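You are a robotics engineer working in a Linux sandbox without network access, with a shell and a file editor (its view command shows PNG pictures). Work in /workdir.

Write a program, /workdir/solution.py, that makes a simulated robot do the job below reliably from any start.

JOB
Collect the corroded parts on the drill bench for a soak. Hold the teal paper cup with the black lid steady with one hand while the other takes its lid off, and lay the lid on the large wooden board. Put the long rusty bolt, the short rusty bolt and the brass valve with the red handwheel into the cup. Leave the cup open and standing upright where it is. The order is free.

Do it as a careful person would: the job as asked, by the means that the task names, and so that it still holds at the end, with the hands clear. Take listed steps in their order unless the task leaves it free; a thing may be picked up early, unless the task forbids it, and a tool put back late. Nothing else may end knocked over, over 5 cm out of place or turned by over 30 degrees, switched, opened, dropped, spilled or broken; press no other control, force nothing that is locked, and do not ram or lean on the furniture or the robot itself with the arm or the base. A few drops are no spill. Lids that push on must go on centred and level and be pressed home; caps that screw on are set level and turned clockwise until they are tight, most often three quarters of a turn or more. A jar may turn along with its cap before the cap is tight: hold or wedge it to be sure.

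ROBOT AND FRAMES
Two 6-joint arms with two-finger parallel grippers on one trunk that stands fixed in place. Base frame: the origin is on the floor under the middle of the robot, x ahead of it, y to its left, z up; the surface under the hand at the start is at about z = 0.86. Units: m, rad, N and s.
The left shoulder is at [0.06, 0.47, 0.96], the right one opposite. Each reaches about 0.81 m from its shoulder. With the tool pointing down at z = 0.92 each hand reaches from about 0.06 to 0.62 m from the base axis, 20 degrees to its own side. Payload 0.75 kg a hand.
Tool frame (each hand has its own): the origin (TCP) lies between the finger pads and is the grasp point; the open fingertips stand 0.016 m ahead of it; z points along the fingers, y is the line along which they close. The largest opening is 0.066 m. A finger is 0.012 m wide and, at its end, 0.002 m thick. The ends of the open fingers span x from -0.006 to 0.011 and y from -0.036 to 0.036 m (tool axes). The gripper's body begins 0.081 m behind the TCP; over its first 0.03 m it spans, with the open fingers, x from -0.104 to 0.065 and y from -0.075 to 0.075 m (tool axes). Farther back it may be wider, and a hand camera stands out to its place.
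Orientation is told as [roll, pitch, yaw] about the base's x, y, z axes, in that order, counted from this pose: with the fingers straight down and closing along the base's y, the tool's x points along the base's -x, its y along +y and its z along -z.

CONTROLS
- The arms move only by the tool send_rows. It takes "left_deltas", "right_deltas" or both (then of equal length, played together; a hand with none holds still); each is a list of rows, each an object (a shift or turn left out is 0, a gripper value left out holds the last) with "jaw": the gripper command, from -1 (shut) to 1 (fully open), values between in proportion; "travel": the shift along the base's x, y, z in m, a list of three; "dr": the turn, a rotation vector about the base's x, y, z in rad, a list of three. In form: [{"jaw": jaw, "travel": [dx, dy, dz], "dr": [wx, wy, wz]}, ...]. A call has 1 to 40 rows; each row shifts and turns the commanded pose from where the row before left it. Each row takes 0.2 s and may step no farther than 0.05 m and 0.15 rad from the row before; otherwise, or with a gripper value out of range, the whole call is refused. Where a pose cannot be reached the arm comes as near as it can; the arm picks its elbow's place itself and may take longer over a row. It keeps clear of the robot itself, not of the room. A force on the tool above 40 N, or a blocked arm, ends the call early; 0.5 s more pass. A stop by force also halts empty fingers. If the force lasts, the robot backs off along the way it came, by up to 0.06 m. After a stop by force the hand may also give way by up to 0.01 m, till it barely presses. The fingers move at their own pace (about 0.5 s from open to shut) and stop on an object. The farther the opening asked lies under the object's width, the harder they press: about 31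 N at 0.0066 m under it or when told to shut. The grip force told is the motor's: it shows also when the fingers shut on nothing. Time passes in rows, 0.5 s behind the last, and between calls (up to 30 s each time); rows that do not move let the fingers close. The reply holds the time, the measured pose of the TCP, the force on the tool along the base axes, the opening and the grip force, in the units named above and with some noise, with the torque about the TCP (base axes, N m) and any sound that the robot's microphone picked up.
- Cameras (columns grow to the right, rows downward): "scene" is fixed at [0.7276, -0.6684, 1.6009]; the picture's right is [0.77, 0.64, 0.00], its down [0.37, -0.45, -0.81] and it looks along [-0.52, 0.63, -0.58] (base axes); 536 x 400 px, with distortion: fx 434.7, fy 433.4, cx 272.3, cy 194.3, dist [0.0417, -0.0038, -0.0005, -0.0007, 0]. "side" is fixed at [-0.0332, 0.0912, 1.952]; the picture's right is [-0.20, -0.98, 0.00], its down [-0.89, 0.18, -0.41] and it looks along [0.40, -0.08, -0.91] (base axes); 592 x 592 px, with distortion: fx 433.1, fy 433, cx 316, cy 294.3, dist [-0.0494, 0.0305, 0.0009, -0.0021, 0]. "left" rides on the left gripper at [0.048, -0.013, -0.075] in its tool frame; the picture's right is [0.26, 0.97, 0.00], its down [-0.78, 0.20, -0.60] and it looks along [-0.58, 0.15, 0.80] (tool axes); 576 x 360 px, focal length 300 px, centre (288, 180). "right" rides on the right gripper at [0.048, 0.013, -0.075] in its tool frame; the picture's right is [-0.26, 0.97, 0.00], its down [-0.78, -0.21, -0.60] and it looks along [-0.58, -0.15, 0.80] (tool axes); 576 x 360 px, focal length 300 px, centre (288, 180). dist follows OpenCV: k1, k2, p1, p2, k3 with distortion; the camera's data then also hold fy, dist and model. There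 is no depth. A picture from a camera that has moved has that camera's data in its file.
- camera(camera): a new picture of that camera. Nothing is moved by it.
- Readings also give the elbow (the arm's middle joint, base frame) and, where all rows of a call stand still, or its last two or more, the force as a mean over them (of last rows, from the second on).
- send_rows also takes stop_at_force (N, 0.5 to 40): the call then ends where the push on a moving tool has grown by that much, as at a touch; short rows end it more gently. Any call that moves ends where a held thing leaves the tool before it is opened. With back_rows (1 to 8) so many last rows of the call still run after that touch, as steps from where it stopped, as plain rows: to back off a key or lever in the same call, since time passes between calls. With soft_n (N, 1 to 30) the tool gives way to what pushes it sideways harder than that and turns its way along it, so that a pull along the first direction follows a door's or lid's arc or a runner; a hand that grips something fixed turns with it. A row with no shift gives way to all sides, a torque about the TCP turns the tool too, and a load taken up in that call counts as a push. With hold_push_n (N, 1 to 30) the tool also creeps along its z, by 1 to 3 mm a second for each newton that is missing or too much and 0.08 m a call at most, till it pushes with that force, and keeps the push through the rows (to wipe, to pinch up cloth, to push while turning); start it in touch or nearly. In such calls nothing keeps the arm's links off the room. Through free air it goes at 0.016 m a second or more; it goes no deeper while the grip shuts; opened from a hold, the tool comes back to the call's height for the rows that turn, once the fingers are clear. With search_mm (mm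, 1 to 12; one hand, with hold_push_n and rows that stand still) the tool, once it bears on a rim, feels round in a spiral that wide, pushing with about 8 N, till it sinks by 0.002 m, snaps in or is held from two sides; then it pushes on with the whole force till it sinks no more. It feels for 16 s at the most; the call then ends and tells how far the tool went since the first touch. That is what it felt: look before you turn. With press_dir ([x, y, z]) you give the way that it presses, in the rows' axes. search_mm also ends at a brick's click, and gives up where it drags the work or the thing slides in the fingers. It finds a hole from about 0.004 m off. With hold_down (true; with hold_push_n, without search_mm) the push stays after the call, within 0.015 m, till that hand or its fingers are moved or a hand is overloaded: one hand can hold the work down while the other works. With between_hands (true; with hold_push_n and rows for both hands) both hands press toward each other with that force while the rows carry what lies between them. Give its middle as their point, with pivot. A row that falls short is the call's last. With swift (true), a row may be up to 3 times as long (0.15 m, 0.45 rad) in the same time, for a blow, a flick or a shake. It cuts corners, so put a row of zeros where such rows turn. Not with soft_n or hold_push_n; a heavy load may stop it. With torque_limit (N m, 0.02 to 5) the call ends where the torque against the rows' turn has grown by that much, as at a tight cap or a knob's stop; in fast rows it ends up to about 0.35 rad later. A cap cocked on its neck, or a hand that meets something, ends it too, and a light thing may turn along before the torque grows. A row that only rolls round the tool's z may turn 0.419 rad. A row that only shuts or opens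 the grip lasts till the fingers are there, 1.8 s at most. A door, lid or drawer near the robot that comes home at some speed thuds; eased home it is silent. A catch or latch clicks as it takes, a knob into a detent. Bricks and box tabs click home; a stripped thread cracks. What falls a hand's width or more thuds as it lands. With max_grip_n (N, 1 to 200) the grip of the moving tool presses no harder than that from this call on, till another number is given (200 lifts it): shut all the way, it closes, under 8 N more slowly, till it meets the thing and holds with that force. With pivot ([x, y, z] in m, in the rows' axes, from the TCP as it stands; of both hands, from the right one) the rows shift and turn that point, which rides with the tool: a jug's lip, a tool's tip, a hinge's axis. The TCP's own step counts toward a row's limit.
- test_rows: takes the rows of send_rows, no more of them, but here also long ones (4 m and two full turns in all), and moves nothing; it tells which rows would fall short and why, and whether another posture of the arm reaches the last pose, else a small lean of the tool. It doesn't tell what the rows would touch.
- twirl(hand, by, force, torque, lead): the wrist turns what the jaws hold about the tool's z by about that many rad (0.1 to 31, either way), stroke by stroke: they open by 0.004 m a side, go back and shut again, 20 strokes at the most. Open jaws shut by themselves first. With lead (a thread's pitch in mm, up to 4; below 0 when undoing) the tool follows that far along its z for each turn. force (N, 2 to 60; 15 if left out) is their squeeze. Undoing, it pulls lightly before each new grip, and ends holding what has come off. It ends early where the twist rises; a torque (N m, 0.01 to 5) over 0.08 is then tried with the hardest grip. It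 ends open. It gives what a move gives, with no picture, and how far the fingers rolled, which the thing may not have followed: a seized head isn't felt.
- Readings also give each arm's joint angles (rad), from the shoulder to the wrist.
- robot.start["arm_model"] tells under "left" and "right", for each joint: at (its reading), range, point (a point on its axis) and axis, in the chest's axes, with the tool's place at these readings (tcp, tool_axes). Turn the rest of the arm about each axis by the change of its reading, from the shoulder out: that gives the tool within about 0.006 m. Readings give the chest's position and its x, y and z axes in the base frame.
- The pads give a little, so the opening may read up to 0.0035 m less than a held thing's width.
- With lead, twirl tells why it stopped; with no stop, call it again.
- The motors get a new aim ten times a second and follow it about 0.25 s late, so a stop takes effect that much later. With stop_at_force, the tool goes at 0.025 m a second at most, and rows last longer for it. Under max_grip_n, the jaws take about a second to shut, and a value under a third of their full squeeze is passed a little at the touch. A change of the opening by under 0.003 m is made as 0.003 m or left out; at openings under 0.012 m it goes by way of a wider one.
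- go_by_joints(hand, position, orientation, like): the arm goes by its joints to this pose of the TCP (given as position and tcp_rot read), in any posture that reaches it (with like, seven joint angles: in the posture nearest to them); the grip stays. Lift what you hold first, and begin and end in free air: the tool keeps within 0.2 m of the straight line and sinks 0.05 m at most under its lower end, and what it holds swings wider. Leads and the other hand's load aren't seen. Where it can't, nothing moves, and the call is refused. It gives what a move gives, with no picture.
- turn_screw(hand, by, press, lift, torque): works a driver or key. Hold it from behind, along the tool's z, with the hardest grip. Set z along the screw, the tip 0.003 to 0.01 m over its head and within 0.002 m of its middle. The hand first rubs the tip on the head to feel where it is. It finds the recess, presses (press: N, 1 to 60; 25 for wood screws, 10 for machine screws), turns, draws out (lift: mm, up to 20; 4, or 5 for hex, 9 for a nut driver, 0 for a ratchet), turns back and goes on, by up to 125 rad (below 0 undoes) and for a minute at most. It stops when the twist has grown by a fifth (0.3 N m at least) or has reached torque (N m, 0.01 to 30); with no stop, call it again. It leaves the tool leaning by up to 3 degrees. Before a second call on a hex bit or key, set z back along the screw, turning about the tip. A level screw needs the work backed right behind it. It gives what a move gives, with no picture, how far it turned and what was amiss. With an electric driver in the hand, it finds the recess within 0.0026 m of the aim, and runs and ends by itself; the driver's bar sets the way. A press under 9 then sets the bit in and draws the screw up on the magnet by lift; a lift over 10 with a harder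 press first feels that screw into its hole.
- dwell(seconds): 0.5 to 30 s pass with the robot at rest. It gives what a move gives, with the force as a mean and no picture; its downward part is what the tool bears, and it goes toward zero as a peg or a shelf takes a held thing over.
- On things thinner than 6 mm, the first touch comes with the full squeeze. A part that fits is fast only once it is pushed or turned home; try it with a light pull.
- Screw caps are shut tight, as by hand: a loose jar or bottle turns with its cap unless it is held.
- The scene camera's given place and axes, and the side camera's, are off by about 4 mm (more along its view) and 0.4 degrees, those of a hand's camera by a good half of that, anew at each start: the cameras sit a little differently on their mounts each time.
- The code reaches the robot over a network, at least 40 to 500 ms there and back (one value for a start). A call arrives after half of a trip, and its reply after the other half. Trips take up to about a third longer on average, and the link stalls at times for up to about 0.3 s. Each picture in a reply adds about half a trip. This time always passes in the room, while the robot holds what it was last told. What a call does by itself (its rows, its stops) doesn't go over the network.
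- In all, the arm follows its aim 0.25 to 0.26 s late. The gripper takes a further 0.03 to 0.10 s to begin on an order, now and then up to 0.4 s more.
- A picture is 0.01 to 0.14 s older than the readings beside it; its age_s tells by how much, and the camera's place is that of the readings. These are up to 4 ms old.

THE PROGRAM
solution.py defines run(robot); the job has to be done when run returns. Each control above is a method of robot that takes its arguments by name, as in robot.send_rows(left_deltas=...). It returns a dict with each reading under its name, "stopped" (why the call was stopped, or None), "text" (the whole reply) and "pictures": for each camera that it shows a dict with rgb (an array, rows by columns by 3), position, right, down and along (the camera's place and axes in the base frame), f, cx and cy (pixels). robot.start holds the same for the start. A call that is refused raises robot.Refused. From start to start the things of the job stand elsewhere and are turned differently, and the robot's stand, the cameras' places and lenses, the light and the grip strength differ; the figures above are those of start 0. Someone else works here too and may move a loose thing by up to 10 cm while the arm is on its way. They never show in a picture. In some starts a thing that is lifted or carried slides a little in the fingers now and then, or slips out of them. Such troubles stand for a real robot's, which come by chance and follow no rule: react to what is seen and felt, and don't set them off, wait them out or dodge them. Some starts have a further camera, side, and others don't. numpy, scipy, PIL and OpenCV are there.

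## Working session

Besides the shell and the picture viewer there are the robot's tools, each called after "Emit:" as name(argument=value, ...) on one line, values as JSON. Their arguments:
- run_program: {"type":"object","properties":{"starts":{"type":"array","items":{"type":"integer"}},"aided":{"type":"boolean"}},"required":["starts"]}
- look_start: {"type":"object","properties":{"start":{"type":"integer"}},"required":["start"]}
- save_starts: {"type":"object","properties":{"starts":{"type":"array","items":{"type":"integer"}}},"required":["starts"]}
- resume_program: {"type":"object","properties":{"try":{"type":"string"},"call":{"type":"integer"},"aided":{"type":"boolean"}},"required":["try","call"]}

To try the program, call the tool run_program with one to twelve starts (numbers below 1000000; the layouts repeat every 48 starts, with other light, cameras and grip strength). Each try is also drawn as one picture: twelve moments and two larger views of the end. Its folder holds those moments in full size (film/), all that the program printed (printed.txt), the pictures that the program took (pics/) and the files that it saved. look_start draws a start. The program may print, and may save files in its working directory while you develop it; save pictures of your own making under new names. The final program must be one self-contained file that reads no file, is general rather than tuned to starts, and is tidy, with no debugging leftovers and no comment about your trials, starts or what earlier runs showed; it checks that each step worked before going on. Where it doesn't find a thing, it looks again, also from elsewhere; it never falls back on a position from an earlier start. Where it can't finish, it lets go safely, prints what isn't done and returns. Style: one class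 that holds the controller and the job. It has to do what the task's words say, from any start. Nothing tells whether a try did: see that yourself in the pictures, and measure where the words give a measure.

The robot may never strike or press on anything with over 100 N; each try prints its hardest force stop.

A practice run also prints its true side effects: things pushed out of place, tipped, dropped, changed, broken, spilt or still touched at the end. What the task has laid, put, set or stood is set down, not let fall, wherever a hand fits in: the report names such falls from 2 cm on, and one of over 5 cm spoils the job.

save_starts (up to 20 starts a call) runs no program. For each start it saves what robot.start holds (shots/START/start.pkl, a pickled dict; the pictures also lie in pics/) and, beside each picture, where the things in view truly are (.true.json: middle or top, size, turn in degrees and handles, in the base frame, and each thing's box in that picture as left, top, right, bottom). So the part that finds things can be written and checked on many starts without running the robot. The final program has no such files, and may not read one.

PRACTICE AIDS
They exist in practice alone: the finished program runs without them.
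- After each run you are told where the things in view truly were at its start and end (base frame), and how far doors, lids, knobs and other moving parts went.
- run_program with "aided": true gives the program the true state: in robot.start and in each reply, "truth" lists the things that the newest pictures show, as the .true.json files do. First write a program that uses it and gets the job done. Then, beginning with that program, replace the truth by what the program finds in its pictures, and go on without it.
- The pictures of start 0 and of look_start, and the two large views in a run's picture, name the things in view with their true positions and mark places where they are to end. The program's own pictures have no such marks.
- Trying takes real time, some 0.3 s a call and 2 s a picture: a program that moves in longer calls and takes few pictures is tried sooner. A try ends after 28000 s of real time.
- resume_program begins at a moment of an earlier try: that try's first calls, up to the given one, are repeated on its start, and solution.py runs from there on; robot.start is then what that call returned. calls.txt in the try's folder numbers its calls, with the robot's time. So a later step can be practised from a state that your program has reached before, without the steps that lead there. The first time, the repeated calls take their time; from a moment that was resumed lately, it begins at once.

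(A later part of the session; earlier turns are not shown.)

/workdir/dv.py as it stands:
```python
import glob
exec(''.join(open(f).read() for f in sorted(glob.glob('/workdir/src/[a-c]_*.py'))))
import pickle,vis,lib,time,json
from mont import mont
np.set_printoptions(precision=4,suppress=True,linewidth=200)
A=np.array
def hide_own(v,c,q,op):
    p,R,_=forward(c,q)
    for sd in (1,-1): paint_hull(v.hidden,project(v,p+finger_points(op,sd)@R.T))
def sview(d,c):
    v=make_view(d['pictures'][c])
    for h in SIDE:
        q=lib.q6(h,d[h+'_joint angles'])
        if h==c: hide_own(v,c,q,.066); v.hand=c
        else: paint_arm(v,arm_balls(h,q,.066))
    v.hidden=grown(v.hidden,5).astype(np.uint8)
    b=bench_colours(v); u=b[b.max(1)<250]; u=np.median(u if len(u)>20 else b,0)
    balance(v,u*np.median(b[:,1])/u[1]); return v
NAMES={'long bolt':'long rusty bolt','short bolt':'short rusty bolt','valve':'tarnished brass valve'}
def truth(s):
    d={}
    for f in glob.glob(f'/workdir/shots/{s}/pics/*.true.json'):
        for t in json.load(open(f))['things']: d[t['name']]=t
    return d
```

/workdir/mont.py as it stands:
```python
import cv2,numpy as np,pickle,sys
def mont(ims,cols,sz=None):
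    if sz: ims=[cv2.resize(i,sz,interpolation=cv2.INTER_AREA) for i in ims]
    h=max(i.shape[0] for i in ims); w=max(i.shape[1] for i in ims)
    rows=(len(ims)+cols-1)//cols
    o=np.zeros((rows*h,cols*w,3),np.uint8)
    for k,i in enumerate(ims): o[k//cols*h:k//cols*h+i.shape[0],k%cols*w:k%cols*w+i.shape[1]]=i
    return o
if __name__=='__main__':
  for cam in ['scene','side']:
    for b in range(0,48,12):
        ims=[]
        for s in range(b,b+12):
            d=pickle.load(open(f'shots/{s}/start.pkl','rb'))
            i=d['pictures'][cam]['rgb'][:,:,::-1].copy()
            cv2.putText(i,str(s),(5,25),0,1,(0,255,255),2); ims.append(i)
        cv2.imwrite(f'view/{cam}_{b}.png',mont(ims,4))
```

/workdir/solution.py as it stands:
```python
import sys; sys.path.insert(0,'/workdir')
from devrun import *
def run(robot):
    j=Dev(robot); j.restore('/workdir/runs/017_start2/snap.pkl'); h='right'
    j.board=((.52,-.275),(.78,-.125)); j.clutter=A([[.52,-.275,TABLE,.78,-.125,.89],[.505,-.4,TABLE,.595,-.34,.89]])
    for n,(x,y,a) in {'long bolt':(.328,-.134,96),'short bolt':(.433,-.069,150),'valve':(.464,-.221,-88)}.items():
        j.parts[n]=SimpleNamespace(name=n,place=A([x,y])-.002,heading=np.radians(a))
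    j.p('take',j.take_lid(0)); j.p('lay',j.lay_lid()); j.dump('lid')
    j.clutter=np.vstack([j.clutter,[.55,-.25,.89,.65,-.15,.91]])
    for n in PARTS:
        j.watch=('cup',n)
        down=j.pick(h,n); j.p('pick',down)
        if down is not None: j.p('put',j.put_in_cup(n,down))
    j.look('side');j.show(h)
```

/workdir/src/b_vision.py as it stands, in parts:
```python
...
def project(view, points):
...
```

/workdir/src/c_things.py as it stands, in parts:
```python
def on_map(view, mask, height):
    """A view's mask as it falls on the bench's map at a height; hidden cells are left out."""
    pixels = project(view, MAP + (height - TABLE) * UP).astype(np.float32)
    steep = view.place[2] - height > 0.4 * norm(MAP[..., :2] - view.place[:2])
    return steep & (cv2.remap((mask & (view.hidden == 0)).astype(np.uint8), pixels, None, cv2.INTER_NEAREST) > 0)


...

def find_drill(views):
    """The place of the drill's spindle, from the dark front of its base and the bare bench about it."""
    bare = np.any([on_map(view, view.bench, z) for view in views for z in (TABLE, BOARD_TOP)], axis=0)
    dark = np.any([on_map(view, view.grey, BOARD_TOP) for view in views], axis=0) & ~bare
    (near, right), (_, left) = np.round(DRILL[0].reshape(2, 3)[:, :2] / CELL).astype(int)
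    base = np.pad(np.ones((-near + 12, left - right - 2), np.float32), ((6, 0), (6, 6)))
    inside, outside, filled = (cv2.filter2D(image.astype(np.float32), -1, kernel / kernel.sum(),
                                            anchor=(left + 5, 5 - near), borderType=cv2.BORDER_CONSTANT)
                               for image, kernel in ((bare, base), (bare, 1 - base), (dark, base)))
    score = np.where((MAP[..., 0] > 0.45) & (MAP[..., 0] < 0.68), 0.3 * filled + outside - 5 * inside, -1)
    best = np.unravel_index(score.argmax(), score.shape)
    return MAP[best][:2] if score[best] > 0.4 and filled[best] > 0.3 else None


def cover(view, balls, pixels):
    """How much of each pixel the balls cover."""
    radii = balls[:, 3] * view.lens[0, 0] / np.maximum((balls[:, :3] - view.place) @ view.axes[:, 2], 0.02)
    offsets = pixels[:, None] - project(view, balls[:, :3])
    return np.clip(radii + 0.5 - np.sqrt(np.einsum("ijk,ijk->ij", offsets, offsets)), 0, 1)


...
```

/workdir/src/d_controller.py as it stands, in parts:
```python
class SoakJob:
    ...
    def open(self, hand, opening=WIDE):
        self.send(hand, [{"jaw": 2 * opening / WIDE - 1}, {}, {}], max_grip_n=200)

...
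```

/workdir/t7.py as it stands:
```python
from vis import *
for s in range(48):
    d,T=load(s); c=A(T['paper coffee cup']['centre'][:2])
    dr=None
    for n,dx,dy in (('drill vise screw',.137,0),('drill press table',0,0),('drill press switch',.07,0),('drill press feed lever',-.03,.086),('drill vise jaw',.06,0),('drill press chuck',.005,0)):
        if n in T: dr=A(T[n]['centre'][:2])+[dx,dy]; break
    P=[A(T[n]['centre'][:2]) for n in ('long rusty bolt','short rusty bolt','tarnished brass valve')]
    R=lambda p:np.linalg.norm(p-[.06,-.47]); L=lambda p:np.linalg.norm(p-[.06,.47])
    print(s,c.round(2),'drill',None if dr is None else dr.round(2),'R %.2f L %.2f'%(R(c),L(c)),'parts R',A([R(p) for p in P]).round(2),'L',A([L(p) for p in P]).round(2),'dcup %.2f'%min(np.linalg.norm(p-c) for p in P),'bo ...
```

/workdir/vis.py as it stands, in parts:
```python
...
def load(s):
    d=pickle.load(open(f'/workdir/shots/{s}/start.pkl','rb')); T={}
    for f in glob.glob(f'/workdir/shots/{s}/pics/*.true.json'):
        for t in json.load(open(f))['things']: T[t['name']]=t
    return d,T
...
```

View /workdir/start0/pics/000_scene.png

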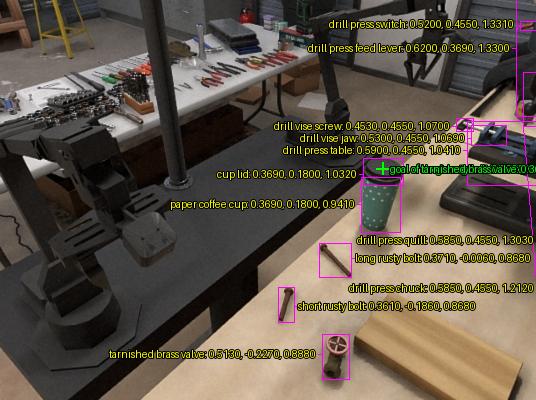

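View /workdir/start0/pics/000_side.png

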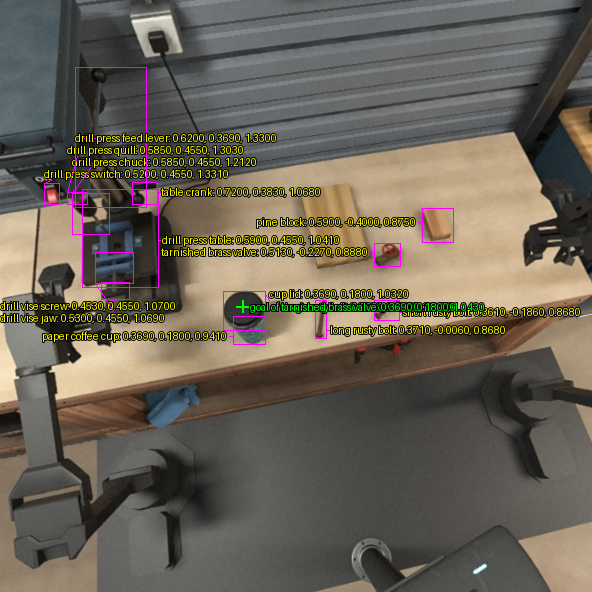

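```bash
cd /workdir && python t7.py; cat runs/024_start2/log.txt | cut -c1-220 | tail -70
```

```text
0 [0.37 0.18] drill [0.59 0.46] R 0.72 L 0.42 parts R [0.56 0.41 0.51] L [0.57 0.72 0.83] dcup 0.19 board  [ 0.7 -0.7  1.6]
1 [0.3  0.21] drill None R 0.72 L 0.35 parts R [0.63 0.5  0.33] L [0.47 0.66 0.72] dcup 0.12 board  [ 0.8 -0.8  1.9]
2 [0.34 0.06] drill [0.59 0.36] R 0.60 L 0.50 parts R [0.43 0.55 0.47] L [0.66 0.66 0.8 ] dcup 0.16 board  [-0.4 -0.5  2.1]
3 [0.32 0.03] drill [0.54 0.46] R 0.57 L 0.51 parts R [0.45 0.43 0.25] L [0.72 0.82 0.92] dcup 0.21 board  [0.1 0.9 2. ]
4 [0.47 0.15] drill [0.59 0.46] R 0.74 L 0.52 parts R [0.52 0.42 0.32] L [0.61 0.68 0.83] dcup 0.23 board  [-0.3 -0.5  2.1]
5 [0.28 0.19] drill [0.54 0.5 ] R 0.70 L 0.36 parts R [0.6  0.45 0.44] L [0.51 0.61 0.73] dcup 0.15 board  [-0.1 -0.7  1.6]
6 [0.38 0.2 ] drill [0.59 0.56] R 0.74 L 0.42 parts R [0.61 0.45 0.57] L [0.56 0.81 0.82] dcup 0.17 board  [0.1 0.6 1.8]
7 [0.45 0.09] drill [0.59 0.46] R 0.68 L 0.55 parts R [0.41 0.39 0.28] L [0.72 0.91 0.9 ] dcup 0.29 board  [0.3 0.7 1.8]
8 [0.33 0.15] drill [0.54 0.5 ] R 0.68 L 0.42 parts R [0.41 0.48 0.29] L [0.62 0.71 0.86] dcup 0.27 board  [0.1 0.5 1.9]
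9 [0.33 0.15] drill [0.59 0.56] R 0.68 L 0.42 parts R [0.64 0.59 0.43] L [0.58 0.51 0.78] dcup 0.11 board  [ 0.7 -0.6  1.6]
10 [0.45 0.32] drill None R 0.88 L 0.42 parts R [0.65 0.6  0.49] L [0.46 0.68 0.79] dcup 0.24 board  [ 0.5 -0.8  1.7]
11 [0.39 0.17] drill None R 0.72 L 0.45 parts R [0.55 0.52 0.59] L [0.58 0.7  0.78] dcup 0.20 board  [ 0.6 -0.8  1.6]
12 [0.43 0.12] drill [0.54 0.5 ] R 0.70 L 0.51 parts R [0.42 0.49 0.29] L [0.63 0.68 0.85] dcup 0.24 board  [ 0.8 -0.6  2.1]
13 [0.46 0.1 ] drill [0.59 0.5 ] R 0.70 L 0.55 parts R [0.59 0.41 0.37] L [0.67 0.79 0.9 ] dcup 0.16 board  [ 0.6 -0.6  1.6]
14 [0.32 0.16] drill [0.54 0.7 ] R 0.69 L 0.40 parts R [0.53 0.41 0.4 ] L [0.66 0.65 0.81] dcup 0.27 board  [ 0.6 -0.6  1.8]
15 [0.4  0.13] drill [0.54 0.56] R 0.69 L 0.48 parts R [0.54 0.38 0.45] L [0.7  0.81 0.81] dcup 0.24 board  [ 0.7 -0.5  1.7]
16 [0.34 0.05] drill [0.59 0.46] R 0.59 L 0.50 parts R [0.49 0.48 0.37] L [0.73 0.97 0.92] dcup 0.23 board  [0.3 0.7 1.8]
17 [0.52 0.32] drill [0.54 0.5 ] R 0.91 L 0.48 parts R [0.68 0.47 0.52] L [0.38 0.57 0.66] dcup 0.26 board  [ 0.5 -0.7  1.8]
18 [ 0.38 -0.  ] drill [0.59 0.5 ] R 0.57 L 0.57 parts R [0.42 0.38 0.39] L [0.71 0.89 1.02] dcup 0.17 board  [ 0.6 -0.5  1.9]
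19 [0.33 0.04] drill [0.59 0.56] R 0.58 L 0.50 parts R [0.38 0.48 0.36] L [0.78 0.89 0.94] dcup 0.30 board  [0.2 0.6 1.9]
20 [0.47 0.2 ] drill [0.54 0.5 ] R 0.78 L 0.49 parts R [0.54 0.49 0.38] L [0.62 0.77 0.72] dcup 0.26 board  [-0.   0.5  1.8]
21 [0.46 0.12] drill [0.59 0.46] R 0.71 L 0.53 parts R [0.57 0.46 0.49] L [0.49 0.61 0.77] dcup 0.16 board  [0.4 0.5 1.9]
22 [0.38 0.16] drill [0.59 0.5 ] R 0.71 L 0.44 parts R [0.61 0.5  0.46] L [0.6  0.6  0.73] dcup 0.16 board  [ 0.8 -1.   1.7]
23 [0.44 0.08] drill [0.59 0.46] R 0.67 L 0.54 parts R [0.56 0.5  0.46] L [0.51 0.61 0.76] dcup 0.13 board  [ 0.6 -0.5  1.8]
24 [0.45 0.19] drill [0.54 0.4 ] R 0.76 L 0.48 parts R [0.53 0.54 0.44] L [0.52 0.63 0.74] dcup 0.24 board  [ 0.2 -0.6  1.8]
25 [0.43 0.09] drill [0.54 0.3 ] R 0.67 L 0.53 parts R [0.52 0.4  0.25] L [0.62 0.7  0.86] dcup 0.16 board  [-0.4 -0.4  1.6]
26 [0.41 0.31] drill [0.54 0.46] R 0.85 L 0.38 parts R [0.59 0.5  0.48] L [0.56 0.56 0.81] dcup 0.29 board  [ 0.7 -0.4  1.8]
27 [0.45 0.09] drill [0.54 0.5 ] R 0.68 L 0.54 parts R [0.51 0.44 0.41] L [0.58 0.71 0.79] dcup 0.18 board  [-0.3 -0.4  1.6]
28 [0.48 0.12] drill [0.59 0.5 ] R 0.72 L 0.55 parts R [0.54 0.31 0.36] L [0.84 0.87 0.97] dcup 0.34 board  [ 0.4 -0.6  1.9]
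29 [0.5  0.14] drill [0.54 0.5 ] R 0.75 L 0.55 parts R [0.53 0.51 0.43] L [0.52 0.67 0.75] dcup 0.24 board  [0.7 0.5 1.7]
30 [0.39 0.05] drill [0.54 0.46] R 0.61 L 0.53 parts R [0.45 0.31 0.25] L [0.66 0.75 0.87] dcup 0.18 board  [0.7 0.4 1.9]
31 [0.36 0.17] drill [0.59 0.46] R 0.71 L 0.43 parts R [0.64 0.39 0.52] L [0.63 0.71 0.84] dcup 0.21 board  [-0.4 -0.7  1.9]
32 [0.43 0.27] drill [0.54 0.5 ] R 0.83 L 0.42 parts R [0.68 0.6  0.42] L [0.39 0.46 0.7 ] dcup 0.17 board  [ 0.1 -0.7  1.7]
33 [0.47 0.12] drill [0.59 0.36] R 0.72 L 0.53 parts R [0.59 0.37 0.46] L [0.57 0.72 0.73] dcup 0.13 board  [ 0.7 -0.7  2.1]
34 [0.35 0.18] drill [0.54 0.5 ] R 0.71 L 0.41 parts R [0.52 0.38 0.35] L [0.62 0.7  0.79] dcup 0.24 board  [ 0.6 -0.6  1.7]
35 [0.39 0.12] drill [0.59 0.36] R 0.68 L 0.48 parts R [0.64 0.58 0.42] L [0.65 0.58 0.75] dcup 0.12 board  [-0.1 -0.5  1.7]
36 [0.44 0.17] drill None R 0.74 L 0.49 parts R [0.62 0.51 0.47] L [0.58 0.65 0.8 ] dcup 0.14 board  [ 0.6 -0.7  1.7]
37 [0.43 0.38] drill [0.54 0.56] R 0.93 L 0.38 parts R [0.79 0.74 0.61] L [0.33 0.51 0.56] dcup 0.15 board  [ 0.1 -0.8  2.1]
38 [0.3  0.08] drill [0.54 0.5 ] R 0.60 L 0.45 parts R [0.46 0.47 0.57] L [0.59 0.71 0.84] dcup 0.16 board  [-0.1  0.6  1.6]
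39 [0.44 0.35] drill [0.59 0.5 ] R 0.90 L 0.40 parts R [0.69 0.55 0.46] L [0.55 0.55 0.74] dcup 0.27 board  [ 0.8 -0.6  1.6]
40 [0.42 0.06] drill [0.59 0.5 ] R 0.64 L 0.54 parts R [0.5  0.5  0.34] L [0.67 0.82 0.82] dcup 0.17 board  [0.2 0.7 1.7]
41 [0.38 0.17] drill [0.54 0.3 ] R 0.71 L 0.44 parts R [0.58 0.43 0.37] L [0.72 0.65 0.87] dcup 0.29 board  [ 0.6 -0.6  1.8]
42 [0.36 0.13] drill [0.54 0.5 ] R 0.67 L 0.45 parts R [0.38 0.49 0.27] L [0.73 0.84 0.79] dcup 0.34 board  [0.7 0.5 1.8]
43 [0.39 0.1 ] drill [0.59 0.5 ] R 0.66 L 0.49 parts R [0.51 0.52 0.4 ] L [0.62 0.78 0.93] dcup 0.16 board  [ 0.6 -0.6  1.7]
44 [0.39 0.25] drill [0.54 0.4 ] R 0.79 L 0.40 parts R [0.66 0.51 0.4 ] L [0.45 0.65 0.79] dcup 0.13 board  [ 0.  -0.6  1.8]
45 [0.35 0.03] drill [0.54 0.5 ] R 0.58 L 0.53 parts R [0.4  0.24 0.42] L [0.67 0.85 0.83] dcup 0.19 board  [ 0.8 -0.2  1.9]
46 [0.38 0.19] drill [0.54 0.4 ] R 0.73 L 0.42 parts R [0.54 0.35 0.34] L [0.59 0.7  0.83] dcup 0.22 board  [ 0.7 -0.7  1.6]
47 [0.32 0.22] drill [0.54 0.4 ] R 0.73 L 0.37 parts R [0.6  0.44 0.36] L [0.58 0.62 0.74] dcup 0.22 board  [-0.2  0.5  1.8]
 53    72 sight right True False [336,55,940] [0.2 0.2] cup[338,57,941]y3t0
 58    80 pressed r [320,5,1046] F [ 0.  2. -7.] op 0.056 0.1 cup[339,57,941]y3t0 lid[339,57,1032]y3t0
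 59    82 pry r [319,5,1047] F [ 1.  1. -9.] op 0.0481 0.4 cup[339,57,941]y3t1 lid[339,58,1032]y3t1
 60    83 pry r [321,5,1048] F [ 5.  3. -7.] op 0.0441 0.2 cup[339,57,942]y3t1 lid[340,59,1032]y3t1
 61    84 pry r [320,5,1048] F [ 0. -0. -8.] op 0.0401 0.0 cup[339,57,942]y3t1 lid[340,59,1033]y3t1
 62    86 NOTE send_rows None ['heard: pop']
 62    86 pry r [320,5,1049] F [-0.  2. -7.] op 0.0362 0.0 cup[339,57,942]y3t1 lid[341,59,1033]y3t4
 63    88 scoop r [324,8,1052] F [ -7. -12.  -0.] op 0.0362 0.0 cup[340,57,944]y3t2 lid[343,63,1035]y4t5
 65    91 scoop r [328,27,1053] F [ -8. -13.   0.] op 0.0361 0.0 cup[340,59,943]y3t3 lid[348,69,1035]y8t9
 68    95 closed r [328,28,1052] F [-2. -7.  1.] op 0.0154 8.5 cup[339,59,943]y3t3 lid[351,71,1041]y10t14
 69    98 lifted r [326,17,1083] F [ 1.  0. -9.] op 0.0154 8.1 cup[339,59,943]y3t3 lid[349,61,1071]y10t14
 69    98 take True
 73   104 lid down r [570,-224,941] F [ 2. -1.  5.] op 0.0154 8.3 cup[339,58,942]y3t3 lid[608,-200,923]y-22t27
 75   106 open r [570,-223,940] F [-2. -1.  3.] op 0.0254 0.1 cup[339,58,942]y3t3 lid[608,-201,917]y-25t26
 76   107 open r [570,-223,940] F [-0. -1.  5.] op 0.0404 0.0 cup[339,58,942]y3t3 lid[606,-202,914]y-23t21
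 77   109 open r [569,-222,939] F [-5.  1.  4.] op 0.0554 0.1 cup[339,58,942]y3t2 lid[604,-203,909]y-23t15
 78   110 open r [569,-222,938] F [-2.  0.  5.] op 0.066 0.0 cup[339,58,942]y3t2 lid[603,-204,907]y-22t12
 79   113 away r [545,-248,943] F [15.  5. -7.] op 0.066 0.1 cup[339,58,942]y3t2 lid[605,-206,898]y-17t0
 81   116 away r [546,-249,1003] F [ 1.  0. -9.] op 0.066 0.0 cup[339,58,942]y3t2 lid[605,-206,898]y-17t0
 82   116 lay True
 82   116 SNAP lid 82
 86   124 grip long bolt {'hand': 'right', 'end': 0, 'roll': 0, 'tilt': 0.25, 'lean': 0, 'cost': np.float64(0.3681494895961114)}
 92   132 closed [-1,0,1] r [321,-101,878] F [ 3.  8. 14.] op 0.0109 31.2 cup[339,57,942]y2t2 long bolt[327,-135,868]y96t2
 95   136 lifted r [310,-95,967] F [  1.   2. -11.] op 0.0109 30.7 cup[340,57,942]y2t2 long bolt[316,-127,956]y96t2
 96   136 pick [-0.9689 -0.      0.2474]
101   144 above r [335,48,1128] F [-10. -12.  -4.] op 0.0109 30.9 cup[340,56,942]y2t2 long bolt[340,61,1092]y90t88
104   149 in [1,-1,-1] r [336,46,1035] F [0. 3. 5.] op 0.0109 31.2 cup[340,56,942]y2t1 long bolt[342,58,999]y88t87
107   153 away r [324,1,1077] F [ 9. 12. -4.] op 0.0289 0.1 cup[339,56,941]y2t1 long bolt[342,56,920]y17t90
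108   153 put True
112   161 grip short bolt {'hand': 'right', 'end': 0, 'roll': 0, 'tilt': 0.25, 'lean': 0, 'cost': np.float64(0.5789229170650858)}
119   170 closed [-1,0,0] r [413,-61,878] F [-5. -4.  8.] op 0.0108 31.3 cup[339,56,941]y2t1 short bolt[433,-69,868]y150t3
122   175 lifted r [381,-64,964] F [ 2.  0. -9.] op 0.0108 31.0 cup[339,56,941]y2t1 short bolt[400,-72,953]y150t3
123   175 pick [-0.9689 -0.      0.2474]
127   182 above r [334,46,1099] F [ 6.  6. -6.] op 0.0108 31.7 cup[339,56,941]y2t1 short bolt[339,59,1079]y88t87
130   185 in [0,-1,-2] r [336,46,1035] F [0. 2. 6.] op 0.0108 31.5 cup[339,56,941]y2t1 short bolt[341,59,1015]y87t87
133   189 away r [326,0,1077] F [ 9. 14. -2.] op 0.0288 0.0 cup[339,55,941]y2t1 short bolt[341,58,1013]y19t90
134   189 put True
138   198 grip valve {'hand': 'right', 'end': 3.141592653589793, 'roll': 0, 'tilt': 0.25, 'lean': 0, 'cost': np.float64(0.29681460309958413)}
150   212 closed [0,2,0] r [461,-194,878] F [-8. -5.  2.] op 0.0295 31.0 cup[339,56,941]y2t1 valve[464,-222,889]y-89t2
153   217 lifted r [443,-183,965] F [  3.   0. -12.] op 0.0295 30.8 cup[339,56,941]y2t0 valve[446,-209,976]y-89t2
154   217 pick [-0.9689  0.      0.2474]
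155   220 REFUSED go_by_joints it found no way there; nothing moved
157   223 above r [342,65,1104] F [  3.   3. -10.] op 0.0296 30.9 cup[339,55,941]y2t0 valve[342,58,1075]y85t92
160   227 in [-1,0,3] r [341,67,1038] F [0. 1. 8.] op 0.0295 30.7 cup[339,55,941]y2t0 valve[342,59,1009]y83t92
163   231 away r [331,19,1076] F [ 9. 15. -3.] op 0.0475 0.0 cup[339,55,941]y2t0 valve[340,53,985]y-131t72
164   231 put True
165   231  r [331,19,1076] F [ 9. 15. -3.] op 0.0475 0.0 cup[339,55,941]y2t0 valve[340,53,985]y-131t72
```

```bash
cd /workdir && cat > t16.py <<'E'
from dv import *
import sys
ims=[]
for s in map(int,sys.argv[1:]):
    d,T=vis.load(s)
    for c in ('scene','left'):
        v=sview(d,c); im=v.rgb[...,::-1].astype(np.uint8).copy()
        m=np.zeros_like(im); m[v.bench]=(200,200,200); m[v.grey]=(120,0,0); m[v.wood]=(0,120,200); m[v.hidden>0]//=3
        ims+= [cv2.resize(x,(400,280),interpolation=cv2.INTER_AREA) for x in (im,m)]
cv2.imwrite('view/c.png',mont(ims,4))
E
python t16.py 0 9 13 17 43
```

```text
(no output)
```

View /workdir/view/c.png

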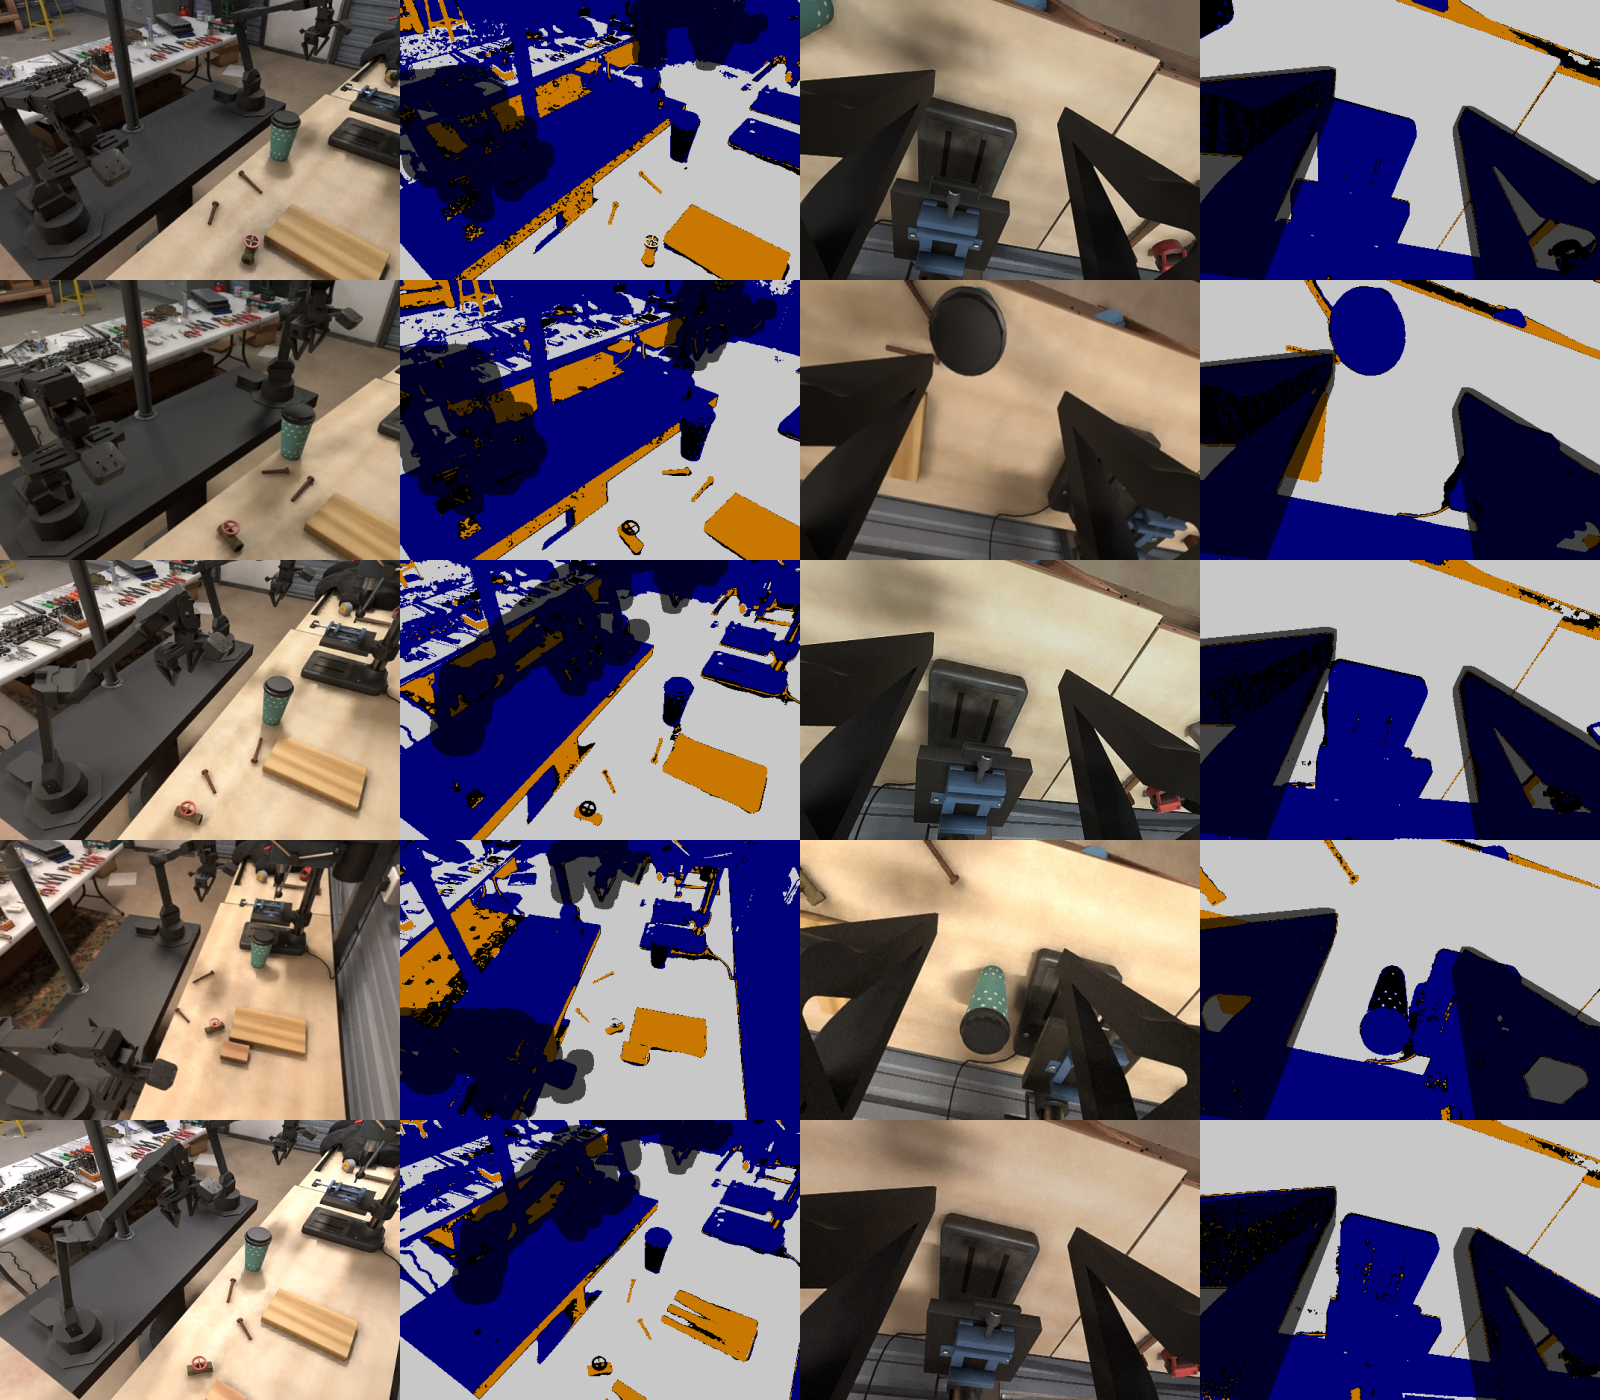

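```bash
cd /workdir && cat > t16.py <<'E'
from dv import *
import sys
def tdrill(T):
    for n,dx,dy in (('drill vise screw',.137,0),('drill press table',0,0),('drill press switch',.07,0),('drill press feed lever',-.03,.086),('drill vise jaw',.06,0),('drill press chuck',.005,0)):
        if n in T: return A(T[n]['centre'][:2])+[dx,dy]
if __name__=='__main__':
  ims=[]
  for s in map(int,sys.argv[1:]):
    d,T=vis.load(s); dr=tdrill(T)
    for c in ('scene','left','side'):
        v=sview(d,c); m=np.zeros(MAP.shape,np.uint8)
        m[on_map(v,v.grey,BOARD_TOP)]=(160,0,0); m[on_map(v,v.bench,TABLE)]=(120,120,120); m[on_map(v,v.bench,BOARD_TOP)]+=np.uint8(90)
        b=((DRILL[0].reshape(2,3)[:,:2]+dr-MAP[0,0,:2])/CELL).round().astype(int)
        cv2.rectangle(m,tuple(map(int,b[0,::-1])),tuple(map(int,b[1,::-1])),(0,0,255)); ims.append(m[::-1,::-1].copy())
  cv2.imwrite('view/c.png',mont(ims,3))
E
python t16.py 0 9 13 17 43 25
```

```text
(no output)
```

View /workdir/view/c.png

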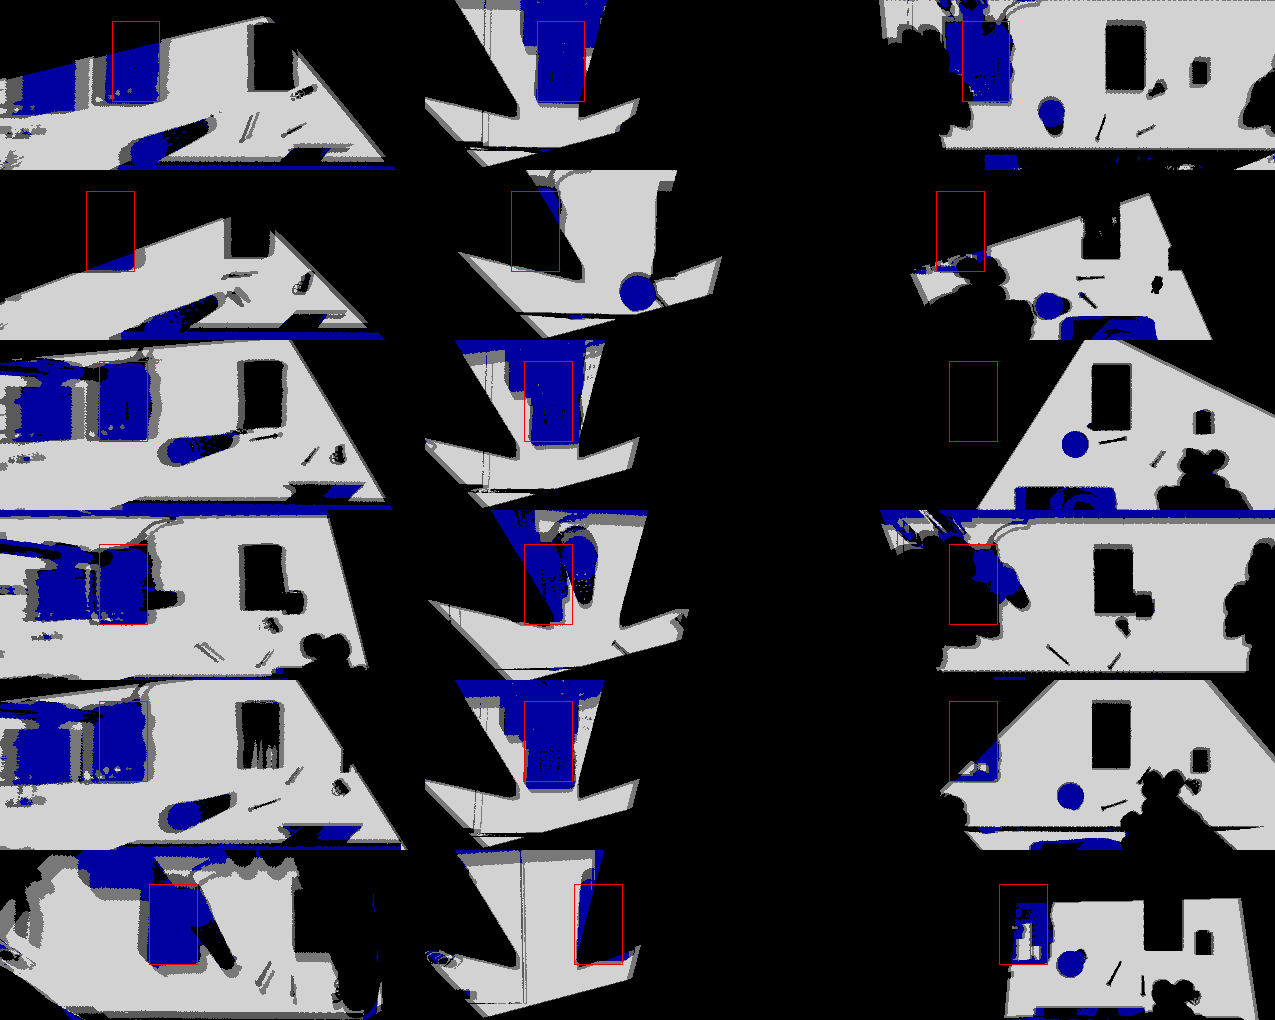

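```bash
cd /workdir && ls runs/017_start2 runs/024_start2; cat runs/017_start2/log.txt | cut -c1-200 | head -40; cat runs/017_start2/calls.txt | head -30 | cut -c1-150; python - <<'E'
from dv import *
import collections
C=collections.Counter()
for s in range(48):
    d,T=vis.load(s); C.update(T.keys()); C.update(['cam '+c for c in d['pictures']])
print(C)
d,T=vis.load(3); print(d['text'][:1500])
E
```

```text
runs/017_start2:
calls.txt
film
film.png
log.txt
pics
printed.txt
snap.pkl
solution.py
views.pkl

runs/024_start2:
calls.txt
film
film.png
lid.pkl
log.txt
pics
printed.txt
solution.py
  0     0 True [0.3416 0.0659 0.8625 0.     0.    ]
  4     4 sight right True False [351,49,941] [ 0. -0.] cup[338,60,941]y4t0
 10    14 sight right True False [346,49,941] [ 0. -0.] cup[338,60,941]y4t0
 14    20 sight right True False [345,50,941] [ 0. -0.] cup[338,60,941]y4t0
 16    23 sight right True False [345,50,941] [ 0.  -0.1] cup[338,60,941]y4t0
 16    23 True
 20    28 sight left True False [337,55,941] [ 0.  -0.1] cup[338,60,941]y4t0
 25    36 sight left True False [335,56,941] [-0.  -0.1] cup[338,60,941]y4t0
 29    42 sight left True False [335,56,941] [-0.  -0.1] cup[338,60,941]y4t0
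 31    45 sight left True False [334,57,940] [-0.  -0.1] cup[338,60,941]y4t0
 31    45 True
 31    45 cal left [ 0.13 -0.19  0.   -2.1   0.02  0.48] [-0.  -0.4 -3.5] sd [0.17 0.2  0.19 0.09 0.08 0.21] [0.3 0.3 0.6]
 31    45 cal right [ 1.24  0.01  0.39 -3.23  0.01 -1.86] [ 0.1 -1.9 -0.4] sd [0.15 0.17 0.18 0.08 0.06 0.24] [0.3 0.4 0.6]
 37    52 sight left True False [334,57,940] [-0.  -0.1] cup[338,60,941]y4t0
 40    56 sight left True False [334,57,940] [-0.  -0.1] cup[338,60,941]y4t0
 46    66 True
 46    66  l [326,67,889] F [-3.  7.  6.] op 0.0602 8.0 cup[338,58,941]y3t0 lid[338,58,1032]y3t0
 49    66  l [326,67,889] F [-3.  7.  6.] op 0.0602 8.0 cup[338,58,941]y3t0 lid[338,58,1032]y3t0
 49    66 SNAP snap 49
1 1.8 s go_by_joints
2 3.1 s go_by_joints
3 4.3 s go_by_joints
4 4.5 s camera
5 6.4 s go_by_joints
6 8.4 s go_by_joints
7 10.5 s go_by_joints
8 12.5 s go_by_joints
9 13.6 s go_by_joints
10 13.8 s camera
11 16.5 s go_by_joints
12 18.5 s go_by_joints
13 19.7 s go_by_joints
14 19.8 s camera
15 23.2 s go_by_joints
16 23.4 s camera
17 25.9 s go_by_joints
18 27.2 s go_by_joints
19 28.5 s go_by_joints
20 28.7 s camera
21 30.8 s go_by_joints
22 32.6 s go_by_joints
23 34.5 s go_by_joints
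24 36.3 s go_by_joints
25 36.5 s camera
26 38.4 s go_by_joints
27 40.2 s go_by_joints
28 42.0 s go_by_joints
29 42.2 s camera
30 45.2 s go_by_joints
Counter({'paper coffee cup': 48, 'long rusty bolt': 48, 'short rusty bolt': 48, 'tarnished brass valve': 48, 'cup lid': 48, 'cam scene': 48, 'cam right': 48, 'cam left': 48, 'cam side': 48, 'drill vise screw': 44, 'drill vise jaw': 43, 'drill press table': 43, 'drill press feed lever': 43, 'drill press chuck': 40, 'table crank': 34, 'drill press switch': 33, 'drill press quill': 33, 'pine block': 30})
time: 0.0
left_position: [0.3003, 0.47, 1.1581]
left_tcp_rot: [0.0, 0.005, -0.002]
left_contact_force: [0.2, -0.1, 0.0]
left_ft_torque: [0.02, 0.04, -0.02]
left_opening: 0.066
left_grasp_force: 0.0
left_joint angles: [0.0, -0.337, 0.0, 1.585, 0.0, 1.899, -0.002]
left_elbow: [0.017, 0.4701, 1.2629]
right_position: [0.2651, -0.2352, 1.2109]
right_tcp_rot: [-0.007, 0.002, 0.0]
right_contact_force: [0.2, -0.5, 0.0]
right_ft_torque: [-0.02, 0.01, -0.01]
right_opening: 0.066
right_grasp_force: 0.0
right_joint angles: [0.855, -0.023, 0.0, 1.073, -0.002, 2.098, 0.852]
right_elbow: [0.095, -0.4302, 1.261]
chest position: [-0.0001, -0.0003, 0.9601]
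chest axes: [[1.0, 0.0, 0.0], [0.0, 1.0, 0.0], [0.0, 0.0, 1.0]]
```

```bash
cd /workdir && cat runs/017_start2/solution.py; cat runs/017_start2/printed.txt | head; python - <<'E'
from dv import *
d,T=vis.load(3); print(d.keys())
E
cat runs/024_start2/printed.txt
```

```text
import sys; sys.path.insert(0,'/workdir')
from devrun import *
def run(robot):
    j=Dev(robot)
    V=[j.look(c,robot.start['pictures'][c]) for c in j.cameras+['left','right']]
    j.p(j.find_cup(V),j.cup)
    for h in ('right','left'):
        j.p(j.calibrate(h)); j.calibrate_camera(h)
    j.cal(); j.clutter=np.zeros((0,6)); j.drill=(.59,.355)
    j.p(j.hold_cup()); j.show('left'); j.look('left'); j.look('scene'); j.look('side'); j.show('left')
    j.dump(); j.dump_views()
dict_keys(['stopped', 'text', 'time', 'left_position', 'left_tcp_rot', 'left_contact_force', 'left_ft_torque', 'left_opening', 'left_grasp_force', 'left_joint angles', 'left_elbow', 'right_position', 'right_tcp_rot', 'right_contact_force', 'right_ft_torque', 'right_opening', 'right_grasp_force', 'right_joint angles', 'right_elbow', 'chest position', 'chest axes', 'pictures', 'arm_model'])
```

```bash
cd /workdir && python - <<'E'
s=open('src/c_things.py').read()
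a=s.index('def find_drill'); b=s.index('def cover(')
s=s[:a]+'''def drill_evidence(view):
    """For each cell of the map, how well a view agrees with the drill's spindle standing there."""
    def total(mask, before, behind, aside):
        before, behind, aside = (round(length / CELL) for length in (before, behind, aside))
        return cv2.boxFilter(mask.astype(np.float32), -1, (2 * aside, before + behind), anchor=(aside, before),
                             normalize=False, borderType=cv2.BORDER_CONSTANT) * CELL ** 2

    bare = on_map(view, view.bench, TABLE) | on_map(view, view.bench, BOARD_TOP)
    base = 1.0 * on_map(view, view.grey, BOARD_TOP) * ~bare - 2 * bare
    table = 1.0 * on_map(view, view.grey, 1.045) - 2 * on_map(view, view.bench, 1.045)
    border = total(bare, 0.136, 0.06, 0.112) - total(bare, 0.112, 0.06, 0.088)
    return total(base, 0.112, 0.06, 0.088) + 0.5 * total(table, 0.072, 0.072, 0.072) + 1.5 * border


def drill_places(evidence):
    """The corners of the region in which the drill's spindle may stand."""
    evidence = np.where((MAP[..., 0] > 0.5) & (MAP[..., 0] < 0.64) & (MAP[..., 1] > 0.2), evidence, -1)
    places = MAP[evidence > evidence.max() - 0.002] * [1, 1, 0]
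    return np.r_[places.min(0), places.max(0)]


'''+s[b:]
open('src/c_things.py','w').write(s)
E
cat > t17.py <<'E'
from dv import *
from t16 import tdrill
for s in range(48):
    d,T=vis.load(s); dr=tdrill(T); V={c:sview(d,c) for c in ('scene','side','left','right')}; E={c:drill_evidence(V[c]) for c in V}
    out=f'{s} {dr}'
    for e in (E['scene']+.3*E['left'],E['scene']+E['side']+.3*E['left'],E['left']):
        p=drill_places(e)[[0,3,1,4]]; out+=f' | {e.max():.3f} {((p-(0 if dr is None else dr[[0,0,1,1]]))*1000).round().astype(int)}'
    print(out)
E
python t17.py
```

```text
0 [0.59  0.455] | 0.066 [-14 -10  -3  13] | 0.110 [-14  -6  -7   5] | 0.053 [-14  -2   1  13]
1 None | 0.045 [544 556 680 704] | 0.045 [544 556 680 704] | 0.015 [536 584 516 792]
2 [0.59  0.355] | 0.062 [-6  2  5 21] | 0.111 [-6 -2 -3 17] | 0.034 [-10  46  21  33]
3 [0.54  0.455] | 0.053 [-16   8   1  33] | 0.058 [-16  -4 -19   1] | 0.054 [ 0  8 17 29]
4 [0.59  0.455] | 0.062 [-22 -10 -23  -3] | 0.066 [-22 -14 -27  -7] | 0.051 [-6  2  5 17]
5 [0.54  0.505] | 0.051 [-24  96 -37 -17] | 0.073 [-20  -4 -25 -17] | 0.019 [-40 -24 -21   7]
6 [0.59  0.555] | 0.016 [-6 42 -3 41] | 0.024 [ -6  46 -19  -3] | 0.052 [ 6 14  5 21]
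7 [0.59  0.455] | 0.015 [-14  46  25  53] | 0.022 [-10  46 -23  -3] | 0.050 [-2 10 29 49]
8 [0.54  0.505] | 0.016 [-20  12 -33  -1] | 0.022 [ 48  88 -25 -13] | 0.055 [-12  -4 -25  -9]
9 [0.59  0.555] | 0.018 [ -6   6 -19   5] | 0.029 [-10   2 -19   1] | 0.011 [-30  46 -79 177]
10 None | 0.053 [584 592 664 680] | 0.065 [580 636 644 660] | 0.015 [536 592 424 728]
11 None | 0.054 [632 636 584 612] | 0.067 [632 636 588 600] | 0.011 [548 624 476 732]
12 [0.54  0.505] | 0.058 [ 52  68 -25 -13] | 0.058 [ 52  68 -25 -13] | 0.052 [-20  -8   3  23]
13 [0.59  0.505] | 0.064 [ -2   6 -25  -5] | 0.064 [ -2   6 -25  -5] | 0.054 [-22 -10 -29 -17]
14 [0.54  0.705] | 0.052 [-8  4  3 19] | 0.055 [-4  4  3 15] | 0.027 [76 96 -5  7]
15 [0.54  0.555] | 0.062 [ 56  76 -23   5] | 0.062 [ 56  76 -23   5] | 0.049 [  4  24 -19  -3]
16 [0.59  0.455] | 0.016 [-34  46  -3  21] | 0.030 [ 34  46 -27 -15] | 0.052 [-26 -14   5  13]
17 [0.54  0.505] | 0.053 [-8  0 -5 11] | 0.058 [ 76  96 -33  -5] | 0.039 [84 96  3 23]
18 [0.59  0.505] | 0.061 [42 46 -9  3] | 0.061 [42 46 -9  3] | 0.054 [-6  6 -9 15]
19 [0.59  0.555] | 0.016 [-14  38 -15  21] | 0.033 [ 38  46 -23 -11] | 0.053 [-2  6 -7 13]
20 [0.54  0.505] | 0.015 [-36  96  -9  35] | 0.053 [ 52  64 -21   7] | 0.049 [-24 -12  -1  23]
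21 [0.59  0.455] | 0.013 [-38  46 -43  -7] | 0.050 [ 42  46 -31 -11] | 0.044 [-26  46 -35 -23]
22 [0.59  0.505] | 0.067 [ -6   6 -13   3] | 0.108 [ -6   2 -13  -5] | 0.055 [-26 -10 -13  -1]
23 [0.59  0.455] | 0.056 [ -2  46 -27 -11] | 0.094 [  2   6 -19  -3] | 0.043 [-30 -14 -23  -7]
24 [0.54  0.405] | 0.055 [-12   0   3  23] | 0.076 [ 48  96 -21  -9] | 0.044 [-20  -8  27  35]
25 [0.54  0.305] | 0.056 [-12   0  -1  19] | 0.060 [ 60  88 -33  -9] | 0.015 [ -4  12 -13   3]
26 [0.54  0.455] | 0.058 [ 40  56 -15  -3] | 0.081 [ 48  92 -19 -11] | 0.041 [-20  96 -63 -11]
27 [0.54  0.505] | 0.068 [-16  -8 -13  11] | 0.083 [-16  -8 -17  -5] | 0.054 [-20  -8 -25 -17]
28 [0.59  0.505] | 0.059 [-10   2  -9  19] | 0.081 [ 42  46 -17  -9] | 0.052 [ 2 14 19 55]
29 [0.54  0.505] | 0.037 [ -40   -8 -257 -241] | 0.053 [-12  -4 -17  -5] | 0.042 [-16  -8 -13   3]
30 [0.54  0.455] | 0.015 [-8 96 -3 33] | 0.051 [-12   8 -31 -15] | 0.050 [ 4 16 13 25]
31 [0.59  0.455] | 0.066 [-14  -6   1  17] | 0.085 [-10  -6 -11   1] | 0.050 [-10   6  -3   9]
32 [0.54  0.505] | 0.055 [-16  -8   7  23] | 0.058 [-16  -8   7  19] | 0.022 [ 80  96 -13  11]
33 [0.59  0.355] | 0.049 [ 42  46 -31 -15] | 0.071 [ 42  46 -27 -11] | 0.032 [-18  46  13  25]
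34 [0.54  0.505] | 0.065 [-12  -4  -5  15] | 0.065 [-12  -4  -5  15] | 0.055 [-16  -8  -9  11]
35 [0.59  0.355] | 0.056 [-18  -2  -3  17] | 0.066 [-14  -6 -11   1] | 0.027 [ 6 46 -7  9]
36 None | 0.055 [624 632 480 508] | 0.085 [632 636 484 496] | 0.021 [620 636 488 504]
37 [0.54  0.555] | 0.053 [ -4   4 -27   1] | 0.077 [ 56  96 -23 -11] | 0.030 [ -20   16 -115  -95]
38 [0.54  0.505] | 0.026 [-24   4 -13  -1] | 0.065 [-12   0 -17  -9] | 0.054 [-20  -8 -21  -9]
39 [0.59  0.505] | 0.045 [-10  -2 -17  -5] | 0.067 [ 42  46 -13  -1] | 0.042 [ 18  46 -61  -9]
40 [0.59  0.505] | 0.035 [-10  22 -21  -5] | 0.061 [ 42  46 -25 -17] | 0.052 [-2  6 -9 23]
41 [0.54  0.305] | 0.050 [ 52  68 -13   7] | 0.088 [ 56  64 -17  -9] | 0.022 [ 4 96 15 23]
42 [0.54  0.505] | 0.016 [-32  12 -33   7] | 0.050 [-12  88 -29 -13] | 0.052 [-20  -8 -21  -9]
43 [0.59  0.505] | 0.062 [-10  -2  -5   7] | 0.074 [-6 -2 -9 -1] | 0.056 [-38 -30 -13  -1]
44 [0.54  0.405] | 0.048 [-24  96 -13  -1] | 0.074 [ 52  96 -13  -5] | 0.028 [-40  96 -77  19]
45 [0.54  0.505] | 0.042 [ 52  76 -25 -13] | 0.042 [ 52  76 -25 -13] | 0.053 [-12  -4 -13   7]
46 [0.54  0.405] | 0.060 [-28 -16 -13  19] | 0.074 [ 64  96 -21 -13] | 0.046 [-12   4  27  35]
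47 [0.54  0.405] | 0.027 [-40   4 -17  -9] | 0.037 [-40 -20 -17  -9] | 0.040 [76 96 -5 15]
```

```bash
cd /workdir && cat > t18.py <<'E'
from dv import *
from t16 import tdrill
import sys
ims=[]
for a in sys.argv[1:]:
    s,c=a.split(':'); d,T=vis.load(int(s)); dr=tdrill(T); v=sview(d,c)
    im=v.rgb[...,::-1].astype(np.uint8).copy()
    m=np.zeros_like(im); m[v.bench]=(200,200,200); m[v.grey]=(120,0,0); m[v.wood]=(0,120,200); m[v.hidden>0]//=3
    p=project(v,np.r_[dr-[.05,0],.93]); 
    for x in (im,m): ims.append(cv2.resize(cv2.getRectSubPix(x,(180,180),tuple(map(float,p))),(270,270)))
cv2.imwrite('view/c.png',mont(ims,6))
E
python t18.py 12:scene 15:scene 18:scene 41:scene 45:scene 29:scene 17:side 24:side 37:side 6:scene 16:scene 20:scene
```

```text
(no output)
```

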